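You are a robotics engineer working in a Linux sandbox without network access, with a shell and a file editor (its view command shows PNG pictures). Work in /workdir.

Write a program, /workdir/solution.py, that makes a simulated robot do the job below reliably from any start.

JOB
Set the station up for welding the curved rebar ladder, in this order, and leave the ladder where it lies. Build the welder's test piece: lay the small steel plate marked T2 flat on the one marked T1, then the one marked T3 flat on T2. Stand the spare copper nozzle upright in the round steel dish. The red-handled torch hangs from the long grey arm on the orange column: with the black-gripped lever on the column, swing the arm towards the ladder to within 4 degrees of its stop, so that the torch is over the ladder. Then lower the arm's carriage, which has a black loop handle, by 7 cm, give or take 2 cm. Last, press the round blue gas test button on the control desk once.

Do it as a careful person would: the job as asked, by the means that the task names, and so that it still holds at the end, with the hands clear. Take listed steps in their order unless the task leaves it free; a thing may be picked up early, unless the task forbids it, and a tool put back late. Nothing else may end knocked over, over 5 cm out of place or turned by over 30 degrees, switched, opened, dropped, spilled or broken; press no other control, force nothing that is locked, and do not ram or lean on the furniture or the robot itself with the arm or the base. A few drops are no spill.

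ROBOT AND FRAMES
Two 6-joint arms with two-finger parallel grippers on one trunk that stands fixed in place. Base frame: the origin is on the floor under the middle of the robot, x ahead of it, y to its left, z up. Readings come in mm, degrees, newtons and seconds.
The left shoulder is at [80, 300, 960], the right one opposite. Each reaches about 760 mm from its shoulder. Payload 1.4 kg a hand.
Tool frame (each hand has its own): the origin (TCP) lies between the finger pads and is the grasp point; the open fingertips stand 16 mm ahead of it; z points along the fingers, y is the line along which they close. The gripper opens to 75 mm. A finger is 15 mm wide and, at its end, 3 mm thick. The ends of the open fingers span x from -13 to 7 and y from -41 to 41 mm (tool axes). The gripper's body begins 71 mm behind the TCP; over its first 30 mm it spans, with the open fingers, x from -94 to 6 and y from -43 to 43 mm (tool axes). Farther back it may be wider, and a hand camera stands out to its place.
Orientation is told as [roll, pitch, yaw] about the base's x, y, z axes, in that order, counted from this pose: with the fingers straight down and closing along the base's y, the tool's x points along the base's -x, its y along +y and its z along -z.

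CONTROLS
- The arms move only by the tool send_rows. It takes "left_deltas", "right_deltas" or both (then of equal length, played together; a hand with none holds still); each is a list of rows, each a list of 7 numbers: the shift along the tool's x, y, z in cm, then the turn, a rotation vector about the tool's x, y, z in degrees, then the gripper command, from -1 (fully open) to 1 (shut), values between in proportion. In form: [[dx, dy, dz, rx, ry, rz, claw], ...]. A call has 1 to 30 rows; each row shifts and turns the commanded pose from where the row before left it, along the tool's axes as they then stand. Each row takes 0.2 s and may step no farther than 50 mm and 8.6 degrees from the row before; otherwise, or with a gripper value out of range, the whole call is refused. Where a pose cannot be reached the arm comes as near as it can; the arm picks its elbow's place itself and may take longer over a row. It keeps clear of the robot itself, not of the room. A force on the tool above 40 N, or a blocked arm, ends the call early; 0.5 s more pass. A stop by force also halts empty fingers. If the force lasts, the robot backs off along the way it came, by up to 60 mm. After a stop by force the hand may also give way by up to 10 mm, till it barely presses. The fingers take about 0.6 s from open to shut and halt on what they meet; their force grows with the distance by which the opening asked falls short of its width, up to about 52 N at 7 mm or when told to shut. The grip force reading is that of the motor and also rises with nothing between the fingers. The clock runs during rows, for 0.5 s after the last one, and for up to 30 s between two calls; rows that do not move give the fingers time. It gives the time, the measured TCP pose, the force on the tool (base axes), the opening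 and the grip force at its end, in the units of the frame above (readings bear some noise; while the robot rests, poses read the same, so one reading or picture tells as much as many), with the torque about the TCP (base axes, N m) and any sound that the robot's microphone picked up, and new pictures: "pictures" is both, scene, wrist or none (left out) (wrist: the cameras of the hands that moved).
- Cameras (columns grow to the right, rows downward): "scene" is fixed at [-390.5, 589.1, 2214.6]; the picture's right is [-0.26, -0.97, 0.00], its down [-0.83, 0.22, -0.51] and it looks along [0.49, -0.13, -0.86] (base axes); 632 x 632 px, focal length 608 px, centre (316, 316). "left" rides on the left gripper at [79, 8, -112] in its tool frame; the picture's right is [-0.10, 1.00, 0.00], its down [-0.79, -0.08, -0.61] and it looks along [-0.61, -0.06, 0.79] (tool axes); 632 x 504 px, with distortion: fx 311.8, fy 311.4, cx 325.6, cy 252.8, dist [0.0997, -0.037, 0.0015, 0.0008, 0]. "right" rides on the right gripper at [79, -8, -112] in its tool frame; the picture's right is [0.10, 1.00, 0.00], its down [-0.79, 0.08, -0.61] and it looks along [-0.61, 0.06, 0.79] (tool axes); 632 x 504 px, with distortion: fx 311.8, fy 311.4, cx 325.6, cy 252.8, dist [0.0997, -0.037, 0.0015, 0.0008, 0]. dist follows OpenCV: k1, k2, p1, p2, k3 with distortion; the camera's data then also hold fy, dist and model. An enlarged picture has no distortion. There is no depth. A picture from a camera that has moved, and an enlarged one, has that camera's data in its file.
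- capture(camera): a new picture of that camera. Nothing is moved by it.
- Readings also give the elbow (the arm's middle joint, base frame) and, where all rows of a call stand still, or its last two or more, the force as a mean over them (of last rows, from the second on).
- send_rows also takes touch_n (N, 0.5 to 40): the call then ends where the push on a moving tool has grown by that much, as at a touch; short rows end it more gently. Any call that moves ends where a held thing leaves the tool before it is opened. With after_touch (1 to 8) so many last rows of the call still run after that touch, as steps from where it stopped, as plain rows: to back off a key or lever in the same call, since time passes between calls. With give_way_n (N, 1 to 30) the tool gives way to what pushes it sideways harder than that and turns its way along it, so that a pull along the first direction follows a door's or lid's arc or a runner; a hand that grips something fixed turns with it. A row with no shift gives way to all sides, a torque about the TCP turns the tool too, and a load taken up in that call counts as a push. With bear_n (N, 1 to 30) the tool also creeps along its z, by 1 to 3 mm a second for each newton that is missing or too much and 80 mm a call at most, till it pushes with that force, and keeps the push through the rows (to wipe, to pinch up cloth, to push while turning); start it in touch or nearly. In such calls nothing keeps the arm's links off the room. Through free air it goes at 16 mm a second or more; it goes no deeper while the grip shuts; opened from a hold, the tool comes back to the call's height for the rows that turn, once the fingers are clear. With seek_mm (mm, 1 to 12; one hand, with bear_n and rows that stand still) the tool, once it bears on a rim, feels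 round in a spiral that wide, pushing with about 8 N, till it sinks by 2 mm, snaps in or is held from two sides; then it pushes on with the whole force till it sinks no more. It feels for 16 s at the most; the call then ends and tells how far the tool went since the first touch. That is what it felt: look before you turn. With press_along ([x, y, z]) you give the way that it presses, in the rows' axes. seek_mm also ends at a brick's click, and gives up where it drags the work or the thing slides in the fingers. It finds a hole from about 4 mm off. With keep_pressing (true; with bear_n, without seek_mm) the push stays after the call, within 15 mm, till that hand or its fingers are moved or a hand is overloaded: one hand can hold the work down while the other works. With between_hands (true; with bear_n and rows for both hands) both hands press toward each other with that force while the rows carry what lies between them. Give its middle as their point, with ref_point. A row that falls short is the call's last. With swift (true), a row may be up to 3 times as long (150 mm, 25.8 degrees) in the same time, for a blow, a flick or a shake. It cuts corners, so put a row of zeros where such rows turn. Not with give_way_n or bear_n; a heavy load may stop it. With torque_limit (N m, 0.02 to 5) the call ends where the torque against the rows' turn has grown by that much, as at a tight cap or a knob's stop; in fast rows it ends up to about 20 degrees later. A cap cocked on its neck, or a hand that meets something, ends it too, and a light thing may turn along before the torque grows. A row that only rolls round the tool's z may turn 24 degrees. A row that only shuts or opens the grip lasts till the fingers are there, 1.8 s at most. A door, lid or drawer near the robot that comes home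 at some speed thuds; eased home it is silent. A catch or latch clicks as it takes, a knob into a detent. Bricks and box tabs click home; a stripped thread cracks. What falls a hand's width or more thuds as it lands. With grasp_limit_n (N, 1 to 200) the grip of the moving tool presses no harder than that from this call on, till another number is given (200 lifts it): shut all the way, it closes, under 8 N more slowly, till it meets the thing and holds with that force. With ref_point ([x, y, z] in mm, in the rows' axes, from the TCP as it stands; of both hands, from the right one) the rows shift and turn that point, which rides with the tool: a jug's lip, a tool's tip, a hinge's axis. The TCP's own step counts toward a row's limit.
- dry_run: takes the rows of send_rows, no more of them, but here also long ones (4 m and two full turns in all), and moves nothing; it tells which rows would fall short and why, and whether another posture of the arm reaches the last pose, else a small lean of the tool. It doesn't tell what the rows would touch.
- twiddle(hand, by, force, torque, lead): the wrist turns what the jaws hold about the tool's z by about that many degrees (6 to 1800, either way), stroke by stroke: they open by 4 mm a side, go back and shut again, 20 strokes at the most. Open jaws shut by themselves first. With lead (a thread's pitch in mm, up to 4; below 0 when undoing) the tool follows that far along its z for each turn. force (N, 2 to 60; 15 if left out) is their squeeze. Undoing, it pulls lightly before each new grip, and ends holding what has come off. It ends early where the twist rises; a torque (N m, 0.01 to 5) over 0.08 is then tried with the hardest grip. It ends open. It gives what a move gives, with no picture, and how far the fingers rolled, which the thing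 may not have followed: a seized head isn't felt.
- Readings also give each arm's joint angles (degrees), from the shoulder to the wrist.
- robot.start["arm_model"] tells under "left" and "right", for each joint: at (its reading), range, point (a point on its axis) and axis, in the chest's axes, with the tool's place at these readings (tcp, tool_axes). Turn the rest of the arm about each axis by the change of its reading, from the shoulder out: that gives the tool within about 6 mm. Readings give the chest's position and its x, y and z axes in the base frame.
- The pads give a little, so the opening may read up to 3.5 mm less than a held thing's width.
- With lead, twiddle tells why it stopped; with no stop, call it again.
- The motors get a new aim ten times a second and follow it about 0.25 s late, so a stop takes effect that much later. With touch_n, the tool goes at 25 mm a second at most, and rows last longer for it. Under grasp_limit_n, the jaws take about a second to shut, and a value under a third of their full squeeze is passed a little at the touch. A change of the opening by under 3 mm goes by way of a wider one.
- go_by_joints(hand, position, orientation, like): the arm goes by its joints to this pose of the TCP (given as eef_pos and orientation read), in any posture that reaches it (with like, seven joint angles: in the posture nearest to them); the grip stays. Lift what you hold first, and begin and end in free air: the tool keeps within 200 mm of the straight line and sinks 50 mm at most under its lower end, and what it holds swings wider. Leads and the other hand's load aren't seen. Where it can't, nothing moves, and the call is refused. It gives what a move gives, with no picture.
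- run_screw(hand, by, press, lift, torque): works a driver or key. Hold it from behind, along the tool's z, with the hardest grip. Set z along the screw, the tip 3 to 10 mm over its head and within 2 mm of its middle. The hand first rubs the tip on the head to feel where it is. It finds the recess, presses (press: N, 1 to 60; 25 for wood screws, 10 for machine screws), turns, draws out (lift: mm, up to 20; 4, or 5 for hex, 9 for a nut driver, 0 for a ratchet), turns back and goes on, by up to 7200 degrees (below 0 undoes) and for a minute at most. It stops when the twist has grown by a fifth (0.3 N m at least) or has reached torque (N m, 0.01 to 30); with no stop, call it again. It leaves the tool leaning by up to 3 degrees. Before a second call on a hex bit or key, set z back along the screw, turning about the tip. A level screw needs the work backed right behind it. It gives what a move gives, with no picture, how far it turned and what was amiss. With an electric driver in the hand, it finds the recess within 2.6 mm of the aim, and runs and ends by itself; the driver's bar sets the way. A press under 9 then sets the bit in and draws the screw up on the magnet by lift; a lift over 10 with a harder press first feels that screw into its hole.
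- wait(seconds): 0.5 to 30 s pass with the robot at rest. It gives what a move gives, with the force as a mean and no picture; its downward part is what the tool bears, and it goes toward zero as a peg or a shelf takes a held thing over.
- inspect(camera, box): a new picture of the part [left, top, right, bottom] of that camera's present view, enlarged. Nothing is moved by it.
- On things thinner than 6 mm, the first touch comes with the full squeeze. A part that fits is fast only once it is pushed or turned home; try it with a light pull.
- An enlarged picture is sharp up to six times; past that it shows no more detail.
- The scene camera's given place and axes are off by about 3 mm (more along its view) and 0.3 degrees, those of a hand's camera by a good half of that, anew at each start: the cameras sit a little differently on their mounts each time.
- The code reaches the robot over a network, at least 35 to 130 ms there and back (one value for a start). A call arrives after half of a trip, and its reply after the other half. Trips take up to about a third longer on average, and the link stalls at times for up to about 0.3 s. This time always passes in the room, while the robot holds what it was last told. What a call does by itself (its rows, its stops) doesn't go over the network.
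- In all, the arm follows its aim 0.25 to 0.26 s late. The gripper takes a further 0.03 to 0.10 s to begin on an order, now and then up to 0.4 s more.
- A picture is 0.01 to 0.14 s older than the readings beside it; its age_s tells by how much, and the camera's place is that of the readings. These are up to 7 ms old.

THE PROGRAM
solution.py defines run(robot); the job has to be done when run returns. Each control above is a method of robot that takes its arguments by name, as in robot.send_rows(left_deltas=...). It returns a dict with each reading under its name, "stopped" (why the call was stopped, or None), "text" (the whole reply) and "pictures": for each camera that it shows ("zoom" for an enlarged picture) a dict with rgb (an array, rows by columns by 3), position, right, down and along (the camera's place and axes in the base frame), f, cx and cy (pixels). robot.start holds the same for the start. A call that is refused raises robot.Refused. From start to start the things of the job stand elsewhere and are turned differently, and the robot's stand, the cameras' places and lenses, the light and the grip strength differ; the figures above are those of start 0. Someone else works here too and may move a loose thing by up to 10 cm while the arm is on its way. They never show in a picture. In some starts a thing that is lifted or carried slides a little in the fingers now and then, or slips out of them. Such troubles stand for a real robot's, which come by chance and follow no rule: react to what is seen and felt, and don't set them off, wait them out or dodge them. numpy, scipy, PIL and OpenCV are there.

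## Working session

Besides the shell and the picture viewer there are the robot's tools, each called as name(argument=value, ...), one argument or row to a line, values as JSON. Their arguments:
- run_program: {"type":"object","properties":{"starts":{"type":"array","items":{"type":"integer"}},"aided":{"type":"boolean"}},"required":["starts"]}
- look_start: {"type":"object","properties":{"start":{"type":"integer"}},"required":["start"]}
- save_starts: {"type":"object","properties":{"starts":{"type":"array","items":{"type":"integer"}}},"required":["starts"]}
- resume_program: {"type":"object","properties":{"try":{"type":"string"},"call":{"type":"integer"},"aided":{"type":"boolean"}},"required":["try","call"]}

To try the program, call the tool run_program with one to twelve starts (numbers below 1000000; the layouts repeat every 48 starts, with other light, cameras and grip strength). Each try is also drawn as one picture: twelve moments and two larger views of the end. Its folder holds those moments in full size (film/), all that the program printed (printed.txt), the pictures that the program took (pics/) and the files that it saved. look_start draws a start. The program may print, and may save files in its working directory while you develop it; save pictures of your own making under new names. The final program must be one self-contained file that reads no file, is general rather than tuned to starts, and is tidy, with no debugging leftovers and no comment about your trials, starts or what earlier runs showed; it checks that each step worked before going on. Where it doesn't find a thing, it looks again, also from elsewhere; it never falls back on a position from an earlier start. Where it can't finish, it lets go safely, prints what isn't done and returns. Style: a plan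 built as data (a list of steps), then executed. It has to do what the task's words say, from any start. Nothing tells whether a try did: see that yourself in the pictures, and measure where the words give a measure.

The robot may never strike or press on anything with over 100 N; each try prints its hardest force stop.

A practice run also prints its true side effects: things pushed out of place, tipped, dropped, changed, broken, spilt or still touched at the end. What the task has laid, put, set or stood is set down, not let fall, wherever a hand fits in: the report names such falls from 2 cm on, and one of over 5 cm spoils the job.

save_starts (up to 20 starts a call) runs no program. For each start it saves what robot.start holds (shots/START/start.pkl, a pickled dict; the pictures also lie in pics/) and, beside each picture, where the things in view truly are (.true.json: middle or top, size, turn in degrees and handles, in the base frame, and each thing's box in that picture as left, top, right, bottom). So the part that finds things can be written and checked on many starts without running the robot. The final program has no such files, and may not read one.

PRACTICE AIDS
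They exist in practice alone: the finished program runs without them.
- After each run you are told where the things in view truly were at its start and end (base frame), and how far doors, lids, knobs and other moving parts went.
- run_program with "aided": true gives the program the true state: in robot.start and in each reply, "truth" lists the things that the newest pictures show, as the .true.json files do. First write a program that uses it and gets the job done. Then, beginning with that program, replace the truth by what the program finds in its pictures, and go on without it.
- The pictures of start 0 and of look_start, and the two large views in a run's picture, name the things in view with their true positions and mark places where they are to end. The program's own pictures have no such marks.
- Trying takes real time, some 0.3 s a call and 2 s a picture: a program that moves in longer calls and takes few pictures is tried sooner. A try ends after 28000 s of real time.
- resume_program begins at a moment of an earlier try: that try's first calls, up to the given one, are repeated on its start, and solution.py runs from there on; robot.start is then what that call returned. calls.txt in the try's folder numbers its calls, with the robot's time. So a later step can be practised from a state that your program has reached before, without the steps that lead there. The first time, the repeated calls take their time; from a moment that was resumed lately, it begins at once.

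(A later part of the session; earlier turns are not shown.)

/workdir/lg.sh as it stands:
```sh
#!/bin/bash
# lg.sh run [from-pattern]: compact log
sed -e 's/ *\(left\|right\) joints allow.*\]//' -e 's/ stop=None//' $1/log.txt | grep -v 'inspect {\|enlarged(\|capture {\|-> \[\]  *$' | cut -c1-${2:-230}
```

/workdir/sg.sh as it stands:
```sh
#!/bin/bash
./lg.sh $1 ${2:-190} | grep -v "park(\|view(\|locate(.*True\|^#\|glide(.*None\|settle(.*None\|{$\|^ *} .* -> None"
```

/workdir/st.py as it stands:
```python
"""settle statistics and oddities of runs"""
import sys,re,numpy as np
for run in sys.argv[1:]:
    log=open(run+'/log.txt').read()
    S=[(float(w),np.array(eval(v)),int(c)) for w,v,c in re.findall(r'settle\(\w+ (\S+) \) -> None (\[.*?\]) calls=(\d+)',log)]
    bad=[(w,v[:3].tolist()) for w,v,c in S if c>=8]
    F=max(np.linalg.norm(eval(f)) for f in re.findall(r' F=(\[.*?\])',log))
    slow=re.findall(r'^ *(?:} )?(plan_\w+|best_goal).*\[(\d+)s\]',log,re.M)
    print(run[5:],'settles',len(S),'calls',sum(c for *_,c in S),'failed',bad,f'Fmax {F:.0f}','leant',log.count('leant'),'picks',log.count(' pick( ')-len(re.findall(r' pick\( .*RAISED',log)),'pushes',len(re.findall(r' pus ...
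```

```bash
cd /workdir && python3 st.py runs/030_start* && ./sg.sh runs/030_start19 170 | head -220
```

```text
030_start15 settles 23 calls 15 failed [] Fmax 25 leant 0 picks 3 pushes 0 slow []
030_start16 settles 23 calls 26 failed [(0.8, [0.5, -0.2, 1.1])] Fmax 26 leant 0 picks 3 pushes 0 slow []
030_start17 settles 24 calls 47 failed [(1.5, [2.2, 0.7, 1.1])] Fmax 25 leant 0 picks 4 pushes 0 slow []
030_start19 settles 61 calls 96 failed [(1.5, [2.4, -0.3, 1.9]), (1.5, [-8.6, -2.9, 1.5])] Fmax 33 leant 0 picks 11 pushes 0 slow []
030_start20 settles 23 calls 45 failed [] Fmax 20 leant 0 picks 3 pushes 0 slow []
030_start21 settles 25 calls 33 failed [] Fmax 25 leant 0 picks 3 pushes 0 slow []
 take_note( [T1 T2 T3 nozzle dish] [view5 [35.9,-860.3,900.0] 150] [view6 [198.2,-697.2,900.0] 150] [view7 [360.4,-534.1,900.0] 150] [view8 [522.6,-371.1,900.0] 150] [vie
} survey -> [dish T2 nozzle T3 T1]  [6s]
 plan_move( T2 arr(180, 4, 4) arr(180,) ) -> Move(1 right open=66.0 lean=20 at=[-2.0, 0.0, 2.0] spot=None)  [5s]
  take_note( [T1] [view18 [376.6,-582.3,900.0] 150] ) -> [T1] T1<376.5 -582.7 900.0 y93 t0.0> 
 } find -> right  
  take_note( [T2] [view20 [458.5,-532.9,900.0] 150] ) -> [T2] T2<458.7 -532.9 900.0 y109 t0.0> 
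 } find -> right  
 plan_move( T2 arr(180, 4, 4) arr(180,) ) -> Move(2 right open=66.0 lean=20 at=[-2.0, 0.0, 2.0] spot=None)  [5s]
    fit view23 <458.7 -532.9 900.0 y-71 t0.0> -> Fit(<459.1 -533.8 898.8 y-71 t0.0> sup=0.95 shown=1.00) moved [1.0,-0.0,-1.2,0.0,0.0,-0.1]
  home_in( right view23 T2 ) -> True  
    fit view31 <458.7 -530.6 947.7 y110 t160.3> -> Fit(<459.8 -533.4 950.9 y110 t159.8> sup=1.00 shown=0.61) moved [-3.9,0.1,-2.0,0.0,-0.5,0.0]
  check_hold( view31 ) -> None Load(T2 [2.2,0.1,17.3,0.0,-160.3,0.0]) 
  best_goal( arr(180, 4, 4) arr(180,) ) -> <376.5 -582.7 910.0 y-87 t0.0>  
     fit view34 <376.6 -573.9 955.9 y93 t160.9> -> Fit(<376.6 -573.9 955.8 y93 t160.6> sup=0.75 shown=0.61) moved [0.0,0.1,0.1,0.0,-0.3,0.0]
   check_hold( view34 ) -> None Load(T2 [2.2,0.1,17.3,0.0,-160.3,0.0]) 
  } carry -> view34  
    fit view34 <376.5 -582.7 900.0 y93 t0.0> -> Fit(<376.5 -582.9 899.4 y93 t0.0> sup=0.96 shown=0.50) moved [-0.2,0.0,-0.6,0.0,0.0,0.2]
  home_in( right view34 T1 ) -> True  
  best_goal( arr(180, 4, 4) arr(180,) ) -> <376.5 -582.9 910.0 y-87 t0.0>  
  } set_down -> True  
  take_note( [T2] [view44 [376.5,-582.9,910.0] 150] ) -> [T2] T2<373.7 -582.8 910.0 y93 t0.0> 
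 } find -> right  
 plan_move( T3 arr(180, 4, 4) arr(180,) ) -> Move(2 right open=66.0 lean=20 at=[-2.0, 0.0, 2.0] spot=None)  [4s]
  take_note( [T2] [view46 [373.7,-582.8,910.0] 150] ) -> [T2] T2<373.8 -582.8 910.0 y92 t0.0> 
 } find -> right  
  take_note( [T3] [view48 [283.8,-648.3,900.0] 150] ) -> [T3] T3<283.3 -648.3 900.0 y178 t0.0> 
 } find -> right  
 plan_move( T3 arr(180, 4, 4) arr(180,) ) -> Move(2 right open=66.0 lean=20 at=[-2.0, 0.0, 2.0] spot=None)  [4s]
    fit view52 <283.3 -648.3 900.0 y-2 t0.0> -> Fit(<284.4 -648.7 898.8 y-2 t0.0> sup=0.95 shown=1.00) moved [1.1,-0.3,-1.2,0.0,0.0,-0.1]
  home_in( right view52 T3 ) -> True  
    fit view60 <280.9 -649.5 949.3 y178 t160.0> -> Fit(<280.9 -649.6 949.7 y178 t160.0> sup=0.97 shown=0.65) moved [-0.2,-0.0,-0.4,-0.0,-0.0,-0.0]
  check_hold( view60 ) -> None Load(T3 [5.5,0.0,17.9,-0.0,-159.9,-0.0]) 
  best_goal( arr(180, 4, 4) arr(180,) ) -> <373.8 -582.8 920.0 y-88 t0.0>  
     fit view62 <373.1 -578.9 970.8 y92 t160.3> -> Fit(<373.2 -578.9 971.0 y92 t159.9> sup=0.82 shown=0.65) moved [-0.0,0.1,-0.2,0.0,-0.3,-0.0]
   check_hold( view62 ) -> None Load(T3 [5.5,0.0,17.9,-0.0,-159.9,-0.0]) 
  } carry -> view62  
    fit view62 <373.8 -582.8 910.0 y92 t0.0> -> Fit(<374.3 -582.6 909.0 y93 t0.0> sup=0.96 shown=0.35) moved [0.2,-0.5,-1.0,0.0,0.0,0.1]
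  home_in( right view62 T2 ) -> True  
  best_goal( arr(180, 4, 4) arr(180,) ) -> <374.3 -582.6 920.0 y-87 t0.0>  
  } set_down -> True  
  take_note( [T3] [view71 [374.3,-582.6,920.0] 150] ) -> [T3] T3<374.6 -582.1 920.0 y93 t0.0> 
 } find -> right  
 plan_move( nozzle arr(612, 4, 4) arr(612,) ) -> Move(4 right open=60 lean=40 at=[2.0, 0.0, 27.0] spot=None)  [2s]
  take_note( [dish] [view75 [110.1,-827.4,900.0] 150] ) -> [dish] dish<108.0 -826.4 900.0 y0 t0.0> 
 } find -> right  
  take_note( [nozzle] [view77 [12.5,-894.2,900.0] 150] ) -> [nozzle] nozzle<14.0 -892.2 900.0 y0 t0.0> 
 } find -> right  
 plan_move( nozzle arr(612, 4, 4) arr(612,) ) -> Move(3 right open=60 lean=40 at=[2.0, 0.0, 27.0] spot=None)  [2s]
    fit view83 <14.0 -892.2 900.0 y-110 t0.0> -> Fit(<15.1 -890.7 900.4 y-110 t0.0> sup=0.85 shown=1.00) moved [-1.8,0.6,0.4,0.0,0.0,0.0]
  home_in( right view83 nozzle ) -> True  
    fit view99 <18.5 -877.4 998.2 y70 t140.2> -> Fit(<18.5 -877.4 1000.1 y70 t140.2> sup=0.78 shown=0.44) moved [-1.2,0.0,-1.4,0.0,-0.0,-0.0]
    fit view99 <18.5 -877.4 998.2 y70 t140.2> -> Fit(<18.5 -877.4 1000.1 y70 t140.2> sup=0.78 shown=0.44) moved [-1.2,0.0,-1.4,0.0,-0.0,-0.0]
  check_hold( view99 ) -> None Load(nozzle [26.4,0.0,35.3,-0.0,-140.0,-0.0]) 
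  best_goal( arr(612, 4, 4) arr(612,) ) -> <108.0 -826.4 914.0 y-80 t0.0>  
  carry( <108.0 -826.4 914.0 y-80 t0.0> ) RAISED Trouble('there is no clear way for the right arm')
 deliver( dish ) RAISED Trouble('there is no clear way for the right arm')
put_on( nozzle dish ) RAISED Trouble('there is no clear way for the right arm')
  best_goal( arr(1440, 4, 4) arr(1440,) ) -> <68.0 -694.7 900.0 y-90 t0.0>  
  carry( <68.0 -694.7 900.0 y-90 t0.0> ) RAISED Trouble('there is no clear way for the right arm')
 put_aside( ) RAISED Trouble('there is no clear way for the right arm')
  best_goal( arr(1440, 4, 4) arr(1440,) ) -> <68.0 -694.7 900.0 y-90 t0.0>  
  carry( <68.0 -694.7 900.0 y-90 t0.0> ) RAISED Trouble('there is no clear way for the right arm')
 put_aside( ) RAISED Trouble('there is no clear way for the right arm')
 let_down( ) -> None  
  take_note( [nozzle] [view111 [17.6,-879.5,900.0] 150] ) -> [nozzle] nozzle<13.4 -881.0 900.0 y0 t0.0> 
 } find -> right  
 plan_move( nozzle arr(612, 4, 4) arr(612,) ) -> Move(3 right open=60 lean=40 at=[2.0, 0.0, 27.0] spot=None)  [2s]
  take_note( [dish] [view113 [108.0,-826.4,900.0] 150] ) -> [dish] dish<109.3 -825.6 900.0 y0 t0.0> 
 } find -> right  
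  take_note( [nozzle] [view115 [13.4,-881.0,900.0] 150] ) -> [nozzle] nozzle<12.9 -881.6 900.0 y0 t0.0> 
 } find -> right  
 plan_move( nozzle arr(612, 4, 4) arr(612,) ) -> Move(3 right open=60 lean=40 at=[2.0, 0.0, 27.0] spot=None)  [2s]
    fit view120 <12.9 -881.6 900.0 y-120 t0.0> -> Fit(<14.9 -879.5 901.0 y-120 t0.0> sup=0.78 shown=1.00) moved [-2.9,0.7,1.0,0.0,0.0,0.0]
  home_in( right view120 nozzle ) -> True  
    fit view135 <20.4 -871.6 999.6 y60 t139.5> -> Fit(<18.9 -873.7 999.5 y60 t139.2> sup=0.79 shown=0.45) moved [-1.9,-0.3,1.7,-0.0,-0.3,-0.0]
    fit view135 <20.4 -871.6 999.6 y60 t139.5> -> Fit(<18.9 -873.7 999.5 y60 t139.2> sup=0.79 shown=0.45) moved [-1.9,-0.3,1.7,-0.0,-0.3,-0.0]
  check_hold( view135 ) -> None Load(nozzle [25.8,0.0,35.8,-0.0,-140.1,-0.0]) 
  best_goal( arr(612, 4, 4) arr(612,) ) -> <109.3 -825.6 914.0 y-80 t0.0>  
  carry( <109.3 -825.6 914.0 y-80 t0.0> ) RAISED Trouble('there is no clear way for the right arm')
 deliver( dish ) RAISED Trouble('there is no clear way for the right arm')
put_on( nozzle dish ) RAISED Trouble('there is no clear way for the right arm')
  best_goal( arr(1440, 4, 4) arr(1440,) ) -> <68.0 -694.7 900.0 y-90 t0.0>  
  carry( <68.0 -694.7 900.0 y-90 t0.0> ) RAISED Trouble('there is no clear way for the right arm')
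 put_aside( ) RAISED Trouble('there is no clear way for the right arm')
  best_goal( arr(1440, 4, 4) arr(1440,) ) -> <68.0 -694.7 900.0 y-90 t0.0>  
  carry( <68.0 -694.7 900.0 y-90 t0.0> ) RAISED Trouble('there is no clear way for the right arm')
 put_aside( ) RAISED Trouble('there is no clear way for the right arm')
 let_down( ) -> None  
  take_note( [nozzle] [view146 [18.9,-874.9,900.1] 150] ) -> [nozzle] nozzle<15.9 -880.4 900.0 y0 t0.0> 
 } find -> right  
 plan_move( nozzle arr(612, 4, 4) arr(612,) ) -> Move(4 right open=60 lean=40 at=[2.0, 0.0, 27.0] spot=None)  [2s]
  take_note( [dish] [view148 [109.3,-825.6,900.0] 150] ) -> [dish] dish<109.1 -825.4 900.0 y0 t0.0> 
 } find -> right  
  take_note( [nozzle] [view150 [15.9,-880.4,900.0] 150] ) -> [nozzle] nozzle<16.2 -880.2 900.0 y0 t0.0> 
 } find -> right  
 plan_move( nozzle arr(612, 4, 4) arr(612,) ) -> Move(4 right open=60 lean=40 at=[2.0, 0.0, 27.0] spot=None)  [2s]
    fit view155 <16.2 -880.2 900.0 y-120 t0.0> -> Fit(<18.9 -876.4 901.4 y-120 t0.0> sup=0.77 shown=1.00) moved [-4.6,0.5,1.4,0.0,0.0,0.0]
  home_in( right view155 nozzle ) -> True  
    fit view166 <24.4 -864.9 999.0 y60 t140.4> -> Fit(<23.2 -866.9 997.0 y60 t140.4> sup=0.96 shown=0.45) moved [-0.5,-0.1,3.0,0.0,0.0,-0.0]
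    fit view166 <24.4 -864.9 997.0 y60 t140.4> -> Fit(<23.1 -867.1 996.8 y60 t140.3> sup=0.96 shown=0.45) moved [-1.9,-0.1,1.8,-0.0,-0.1,-0.0]
  check_hold( view166 ) -> None Load(nozzle [25.2,0.0,35.5,-0.0,-140.0,-0.0]) 
  best_goal( arr(612, 4, 4) arr(612,) ) -> <109.1 -825.4 914.0 y-80 t0.0>  
  carry( <109.1 -825.4 914.0 y-80 t0.0> ) RAISED Trouble('there is no clear way for the right arm')
 deliver( dish ) RAISED Trouble('there is no clear way for the right arm')
put_on( nozzle dish ) RAISED Trouble('there is no clear way for the right arm')
  best_goal( arr(1440, 4, 4) arr(1440,) ) -> <68.0 -694.7 900.0 y-90 t0.0>  
  carry( <68.0 -694.7 900.0 y-90 t0.0> ) RAISED Trouble('there is no clear way for the right arm')
 put_aside( ) RAISED Trouble('there is no clear way for the right arm')
  best_goal( arr(1440, 4, 4) arr(1440,) ) -> <68.0 -694.7 900.0 y-90 t0.0>  
  carry( <68.0 -694.7 900.0 y-90 t0.0> ) RAISED Trouble('there is no clear way for the right arm')
 put_aside( ) RAISED Trouble('there is no clear way for the right arm')
 let_down( ) -> None  
  take_note( [nozzle] [view177 [22.8,-867.7,900.1] 150] ) -> [nozzle] nozzle<18.0 -871.7 900.0 y0 t0.0> 
 } find -> right  
 plan_move( nozzle arr(612, 4, 4) arr(612,) ) -> Move(6 right open=60 lean=48 at=[4.0, 0.0, 38.0] spot=None)  [2s]
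  take_note( [dish] [view179 [109.1,-825.4,900.0] 150] ) -> [dish] dish<109.4 -824.8 900.0 y0 t0.0> 
 } find -> right  
  take_note( [nozzle] [view181 [18.0,-871.7,900.0] 150] ) -> [nozzle] nozzle<17.7 -871.2 900.0 y0 t0.0> 
 } find -> right  
 plan_move( nozzle arr(612, 4, 4) arr(612,) ) -> Move(6 right open=60 lean=40 at=[2.0, 0.0, 38.0] spot=None)  [2s]
    fit view187 <17.7 -871.2 900.0 y-120 t0.0> -> Fit(<20.3 -867.5 901.4 y-120 t0.0> sup=0.78 shown=1.00) moved [-4.5,0.4,1.4,0.0,0.0,0.0]
  home_in( right view187 nozzle ) -> True  
    fit view198 <24.7 -856.8 1009.7 y60 t140.2> -> Fit(<23.4 -858.7 1010.1 y60 t139.6> sup=0.88 shown=0.55) moved [-2.0,-0.1,1.2,0.0,-0.6,0.0]
    fit view198 <24.7 -856.8 1009.7 y60 t140.2> -> Fit(<23.4 -858.7 1010.1 y60 t139.6> sup=0.88 shown=0.55) moved [-2.0,-0.1,1.2,0.0,-0.6,0.0]
  check_hold( view198 ) -> None Load(nozzle [33.1,0.0,43.2,-0.0,-139.9,-0.0]) 
  best_goal( arr(612, 4, 4) arr(612,) ) -> <109.4 -824.8 914.0 y-80 t0.0>  
  carry( <109.4 -824.8 914.0 y-80 t0.0> ) RAISED Trouble('there is no clear way for the right arm')
 deliver( dish ) RAISED Trouble('there is no clear way for the right arm')
put_on( nozzle dish ) RAISED Trouble('there is no clear way for the right arm')
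  best_goal( arr(1440, 4, 4) arr(1440,) ) -> <68.0 -694.7 900.0 y-90 t0.0>  
  carry( <68.0 -694.7 900.0 y-90 t0.0> ) RAISED Trouble('there is no clear way for the right arm')
 put_aside( ) RAISED Trouble('there is no clear way for the right arm')
  best_goal( arr(1440, 4, 4) arr(1440,) ) -> <68.0 -694.7 900.0 y-90 t0.0>  
  carry( <68.0 -694.7 900.0 y-90 t0.0> ) RAISED Trouble('there is no clear way for the right arm')
 put_aside( ) RAISED Trouble('there is no clear way for the right arm')
 let_down( ) -> None  
  take_note( [nozzle] [view208 [23.6,-858.7,900.1] 150] ) -> [nozzle] nozzle<18.2 -861.8 900.0 y0 t0.0> 
 } find -> right  
 plan_move( nozzle arr(612, 4, 4) arr(612,) ) -> Move(7 right open=60 lean=48 at=[4.0, 0.0, 38.0] spot=None)  [2s]
  take_note( [dish] [view210 [109.4,-824.8,900.0] 150] ) -> [dish] dish<107.9 -820.9 900.0 y0 t0.0> 
 } find -> right  
  take_note( [nozzle] [view212 [18.2,-861.8,900.0] 150] ) -> [nozzle] nozzle<17.9 -863.2 900.0 y0 t0.0> 
 } find -> right  
 plan_move( nozzle arr(612, 4, 4) arr(612,) ) -> Move(6 right open=60 lean=48 at=[4.0, 0.0, 38.0] spot=None)  [2s]
    fit view218 <17.9 -863.2 900.0 y-140 t0.0> -> Fit(<22.6 -860.4 901.1 y-140 t0.0> sup=0.64 shown=1.00) moved [-5.4,0.8,1.1,0.0,0.0,-0.0]
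  home_in( right view218 nozzle ) -> True  
    fit view230 <32.4 -851.6 1008.6 y40 t132.1> -> Fit(<31.2 -852.1 1011.3 y40 t131.7> sup=0.88 shown=0.52) moved [-2.8,-0.3,-0.9,0.0,-0.4,-0.0]
    fit view230 <32.4 -851.6 1008.6 y40 t132.1> -> Fit(<31.2 -852.1 1011.3 y40 t131.7> sup=0.88 shown=0.52) moved [-2.8,-0.3,-0.9,0.0,-0.4,-0.0]
  check_hold( view230 ) -> None Load(nozzle [37.3,0.0,38.9,-0.0,-132.0,-0.0]) 
  best_goal( arr(612, 4, 4) arr(612,) ) -> <107.9 -820.9 914.0 y-80 t0.0>  
  carry( <107.9 -820.9 914.0 y-80 t0.0> ) RAISED Trouble('there is no clear way for the right arm')
 deliver( dish ) RAISED Trouble('there is no clear way for the right arm')
put_on( nozzle dish ) RAISED Trouble('there is no clear way for the right arm')
  best_goal( arr(1440, 4, 4) arr(1440,) ) -> <68.0 -694.7 900.0 y-90 t0.0>  
  carry( <68.0 -694.7 900.0 y-90 t0.0> ) RAISED Trouble('there is no clear way for the right arm')
 put_aside( ) RAISED Trouble('there is no clear way for the right arm')
  best_goal( arr(1440, 4, 4) arr(1440,) ) -> <68.0 -694.7 900.0 y-90 t0.0>  
  carry( <68.0 -694.7 900.0 y-90 t0.0> ) RAISED Trouble('there is no clear way for the right arm')
 put_aside( ) RAISED Trouble('there is no clear way for the right arm')
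 let_down( ) -> None  
  take_note( [nozzle] [view241 [29.5,-854.1,900.0] 150] ) -> [nozzle] nozzle<24.4 -861.3 900.0 y0 t0.0> 
 } find -> right  
 plan_move( nozzle arr(612, 4, 4) arr(612,) ) -> Move(8 right open=60 lean=48 at=[4.0, 0.0, 38.0] spot=None)  [2s]
  take_note( [dish] [view245 [107.9,-820.9,900.0] 150] ) -> [dish] dish<107.9 -826.5 900.0 y0 t0.0> 
 } find -> right  
  take_note( [nozzle] [view247 [24.4,-861.3,900.0] 150] ) -> [nozzle] nozzle<24.7 -864.1 900.0 y0 t0.0> 
 } find -> right  
 plan_move( nozzle arr(612, 4, 4) arr(612,) ) -> Move(8 right open=60 lean=48 at=[4.0, 0.0, 38.0] spot=None)  [2s]
    fit view252 <24.7 -864.1 900.0 y-140 t0.0> -> Fit(<28.8 -861.2 901.1 y-140 t0.0> sup=0.62 shown=1.00) moved [-5.0,0.4,1.1,0.0,0.0,-0.0]
  home_in( right view252 nozzle ) -> True  
  settle(right 4 ) RAISED Trouble('the right arm was stopped: stopped in row 1 (right hand): the held thing left the tool; the commanded pose is now the measured one')
 pick( nozzle Move(8 right open=60 lean=48 at=[4.0, 0.0, 38.0] spot=None) ) RAISED Trouble('the right arm was stopped: stopped in row 1 (right hand): the held thing left 
put_on( nozzle dish ) RAISED Trouble('the right arm was stopped: stopped in row 1 (right hand): the held thing left the tool; the commanded pose is now the measured one')
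  take_note( [nozzle] [view267 [34.6,-854.9,900.0] 150] ) -> [nozzle] nozzle<29.6 -855.8 900.0 y0 t0.0> 
 } find -> right  
 plan_move( nozzle arr(612, 4, 4) arr(612,) ) -> Move(6 right open=60 lean=40 at=[2.0, 0.0, 27.0] spot=None)  [2s]
  take_note( [dish] [view271 [107.9,-826.5,900.0] 150] ) -> [dish] dish<108.7 -826.1 900.0 y0 t0.0> 
 } find -> right  
  take_note( [nozzle] [view273 [29.6,-855.8,900.0] 150] ) -> [nozzle] nozzle<29.9 -855.8 900.0 y0 t0.0> 
 } find -> right  
 plan_move( nozzle arr(612, 4, 4) arr(612,) ) -> Move(6 right open=60 lean=40 at=[2.0, 0.0, 27.0] spot=None)  [2s]
    fit view278 <29.9 -855.8 900.0 y-70 t0.0> -> Fit(<28.5 -855.4 901.6 y-70 t0.0> sup=0.95 shown=1.00) moved [-0.8,-1.2,1.6,0.0,0.0,-0.0]
  home_in( right view278 nozzle ) -> True  
    fit view290 <24.2 -846.2 995.9 y110 t140.5> -> Fit(<24.0 -849.9 996.6 y110 t140.3> sup=0.93 shown=0.44) moved [-3.1,-1.5,1.7,0.0,-0.2,0.0]
    fit view290 <24.2 -846.2 995.9 y110 t140.5> -> Fit(<24.0 -849.9 996.6 y110 t140.3> sup=0.93 shown=0.44) moved [-3.1,-1.5,1.7,0.0,-0.2,0.0]
  check_hold( view290 ) -> None Load(nozzle [25.2,0.0,34.7,-0.0,-139.9,-0.0]) 
  best_goal( arr(612, 4, 4) arr(612,) ) -> <108.7 -826.1 914.0 y-80 t0.0>  
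     fit view293 <106.6 -814.4 1011.5 y100 t140.4> -> Fit(<105.8 -818.3 1012.0 y100 t140.2> sup=0.96 shown=0.42) moved [-3.2,-1.5,2.0,0.0,-0.2,-0.0]
     fit view293 <106.6 -814.4 1011.5 y100 t140.4> -> Fit(<105.8 -818.3 1012.0 y100 t140.2> sup=0.96 shown=0.42) moved [-3.2,-1.5,2.0,0.0,-0.2,-0.0]
   check_hold( view293 ) -> None Load(nozzle [21.9,-1.5,36.8,-0.0,-140.1,-0.0]) 
  } carry -> view293  
    fit view293 <108.7 -826.1 900.0 y0 t0.0> -> Fit(<114.7 -829.3 900.0 y0 t0.0> sup=0.25 shown=0.72) moved [6.1,-3.2,0.0,0.0,0.0,0.0]
  home_in( right view293 dish ) -> False  
 deliver( dish ) RAISED Trouble('nozzle cannot be brought onto dish')
put_on( nozzle dish ) RAISED Trouble('nozzle cannot be brought onto dish')
  best_goal( arr(1440, 4, 4) arr(1440,) ) -> <166.8 -595.5 900.0 y-60 t0.0>  
     fit view296 <161.1 -581.2 1003.0 y120 t139.7> -> Fit(<161.4 -581.9 1002.8 y120 t139.9> sup=0.85 shown=0.44) moved [-0.4,-0.1,0.6,0.0,0.2,-0.0]
     fit view296 <161.1 -581.2 1003.0 y120 t139.7> -> Fit(<161.4 -581.9 1002.8 y120 t139.9> sup=0.85 shown=0.44) moved [-0.4,-0.1,0.6,0.0,0.2,-0.0]
   check_hold( view296 ) -> None Load(nozzle [21.9,-1.5,36.8,-0.0,-140.1,-0.0]) 
  } carry -> view296  
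  } set_down -> True  
   take_note( [dish] [view319 [35.9,-860.3,900.0] 150] [view320 [198.2,-697.2,900.0] 150] [view321 [360.4,-534.1,900.0] 150] [view322 [522.6,-371.1,900.0] 150] [view323 [
  } survey -> [dish]  
  take_note( [dish] [view330 [237.5,-564.8,900.0] 150] ) -> [dish] dish<235.3 -563.4 900.0 y0 t0.0> 
 } find -> right  [3s]
  take_note( [nozzle] [view332 [166.8,-595.5,900.0] 150] ) -> [nozzle] nozzle<165.6 -613.3 912.2 y-75 t90.0> 
 } find -> right  
 plan_move( nozzle arr(612, 4, 4) arr(612,) ) -> Move(50 right open=42 lean=105 at=[8.0, 0.0, 43.0] spot=<326.7 -488.8 912.2 y75 t90.0>)  [8s]
  take_note( [nozzle] [view334 [165.6,-613.3,912.2] 150] ) -> [nozzle] nozzle<165.9 -613.5 912.2 y-75 t90.0> 
 } find -> right  
 plan_move( nozzle arr(612, 4, 4) arr(612,) ) -> Move(50 right open=42 lean=105 at=[8.0, 0.0, 43.0] spot=<326.7 -488.8 912.2 y75 t90.0>)  [8s]
    fit view339 <165.9 -613.5 912.2 y11 t90.0> -> Fit(<164.9 -614.6 912.3 y11 t90.0> sup=0.86 shown=1.00) moved [-0.3,-1.2,0.8,-0.7,0.1,-0.0]
  home_in( right view339 nozzle ) -> True  
    fit view346 <169.2 -656.9 976.8 y99 t162.2> -> Fit(<168.7 -655.5 978.8 y99 t164.1> sup=1.00 shown=0.50) moved [0.9,0.1,-2.4,-0.0,2.4,0.0]
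    fit view346 <169.2 -656.9 976.8 y99 t162.2> -> Fit(<168.7 -655.5 978.8 y99 t164.1> sup=1.00 shown=0.50) moved [0.9,0.1,-2.4,-0.0,2.4,0.0]
  check_hold( view346 ) -> None Load(nozzle [47.4,0.1,-6.7,0.0,-72.5,0.0]) 
     fit view350 <335.8 -448.5 978.8 y-105 t163.0> -> Fit(<335.8 -449.0 979.4 y-105 t163.7> sup=1.00 shown=0.50) moved [0.2,-0.1,-0.7,0.0,0.7,0.0]
     fit view350 <335.8 -448.5 978.8 y-105 t163.0> -> Fit(<335.8 -449.0 979.4 y-105 t163.7> sup=1.00 shown=0.50) moved [0.2,-0.1,-0.7,0.0,0.7,0.0]
   check_hold( view350 ) -> None Load(nozzle [47.4,0.1,-6.7,0.0,-72.5,0.0]) 
  } carry -> view350  
```

View /workdir/runs/030_start19/film.png

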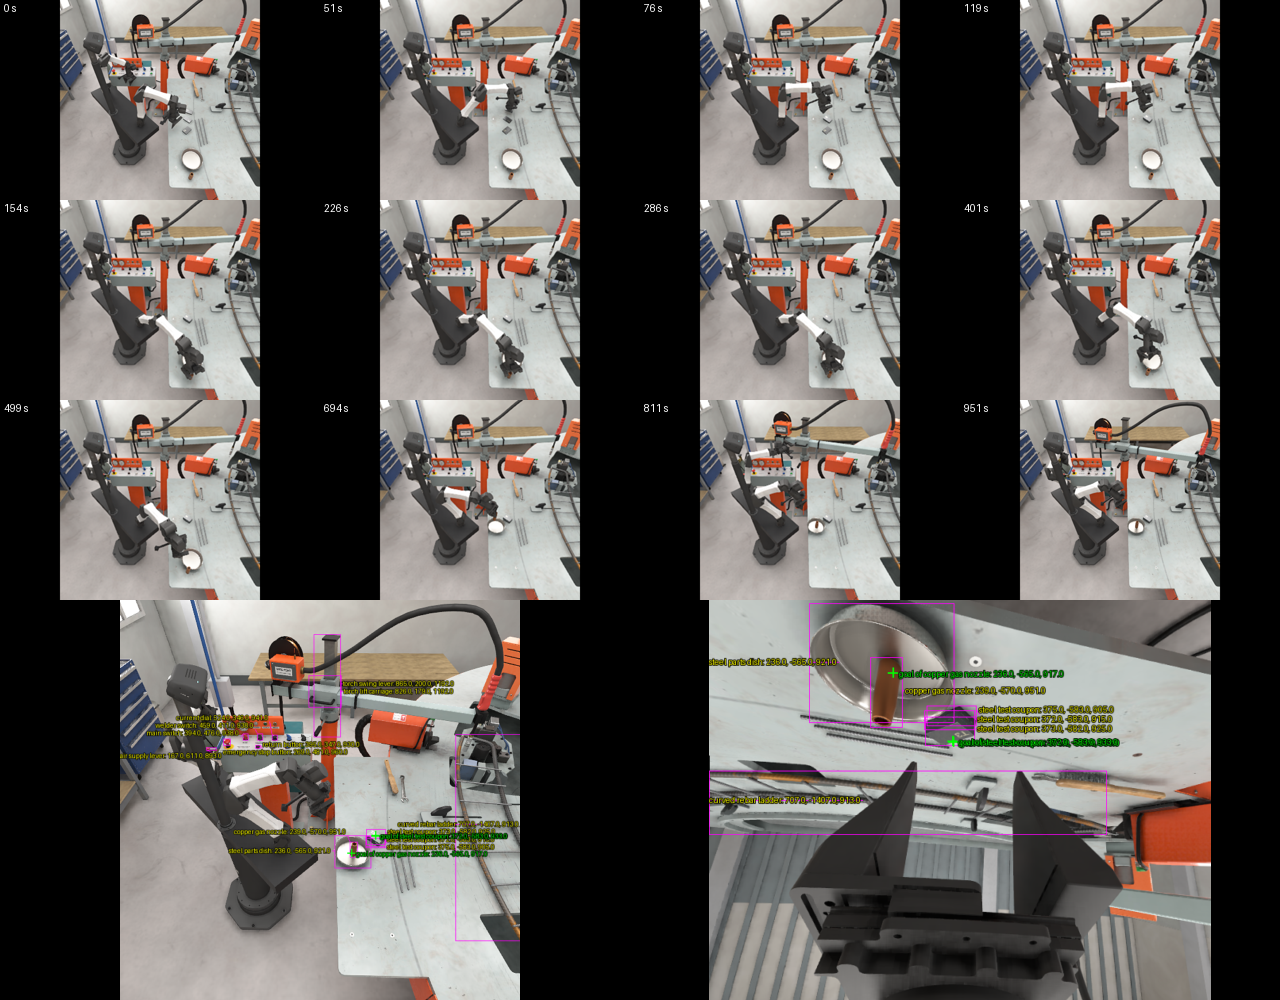

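```bash
cd /workdir && cat sv.py t26.py | head -70; python3 sv.py runs/030_start19 99 252 267 278 290 293 296 330 332; grep -n "view290" runs/030_start19/log.txt | head -3
```

```text
"""sv.py run n1 n2 ...: montage of saved views with their fits drawn."""
import sys, cv2, numpy as np, core, dev_trace
run = sys.argv[1]; ims = []
for n in sys.argv[2:]:
    v = dev_trace.load(f'{run}/views/{n}.pkl'); im = v.rgb.copy()
    edge = cv2.morphologyEx(v.valid, cv2.MORPH_GRADIENT, np.ones((2, 2))) > 0; im[edge] = (0, 120, 255)
    for samples, before, after in getattr(v, 'fits', []):
        for pose, c in ((before, (255, 255, 0)), (after, (255, 0, 0))):
            for p in v.project(core.apply(pose, samples[:, :3])):
                if 0 <= p[0] < im.shape[1] - 1 and 0 <= p[1] < im.shape[0] - 1: im[int(round(p[1])), int(round(p[0]))] = c
    im = cv2.resize(im, (632, 504)) if im.shape[:2] != (504, 632) else im
    cv2.putText(im, n, (5, 20), 0, 0.7, (255, 255, 0), 2); ims.append(im)
while len(ims) % 2: ims.append(np.zeros_like(ims[0]))
cv2.imwrite('v/m.png', np.vstack([np.hstack(ims[i:i + 2]) for i in range(0, len(ims), 2)])[..., ::-1])
"""truth of the held thing at every check_hold"""
import dev_trace, core, re, sys, numpy as np
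from core import *
for run in sys.argv[1:]:
    print(run)
    lines=open(f'{run}/log.txt').read().split('\n')
    last=None
    for i,l in enumerate(lines):
        m=re.search(r'fit view(\d+) <(\S+) (\S+) (\S+) .*-> (Fit.*?\)) moved (\S+)',l)
        if m and (last is None or last[0]!=m[1]): last=(m[1],np.array([float(m[k]) for k in (2,3,4)]),m[5][m[5].index('sup'):],m[6])
        m=re.search(r'check_hold\( view(\d+) \) (.*)',l)
        if m:
            v=dev_trace.load(f'{run}/views/{m[1]}.pkl')
            eye=v.eye
            ts=[t for t in (v.truth or []) if 'coupon' in t['name'] or 'nozzle' in t['name']]
            ts.sort(key=lambda t:length(np.array(t['centre'])-eye))
            t=ts[0] if ts else {}
            print(' ',m[1],m[2][:70],'|',t.get('name','')[:8],t.get('centre'),'tilt',t.get('tilt'),'|',last[1].round() if last and last[0]==m[1] else '',last[2:] if last and last[0]==m[1] else '')
849:  view(right ) -> view290  
850:    fit view290 <24.2 -846.2 995.9 y110 t140.5> -> Fit(<24.0 -849.9 996.6 y110 t140.3> sup=0.93 shown=0.44) moved [-3.1,-1.5,1.7,0.0,-0.2,0.0]
851:    fit view290 <24.2 -846.2 995.9 y110 t140.5> -> Fit(<24.0 -849.9 996.6 y110 t140.3> sup=0.93 shown=0.44) moved [-3.1,-1.5,1.7,0.0,-0.2,0.0]
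```

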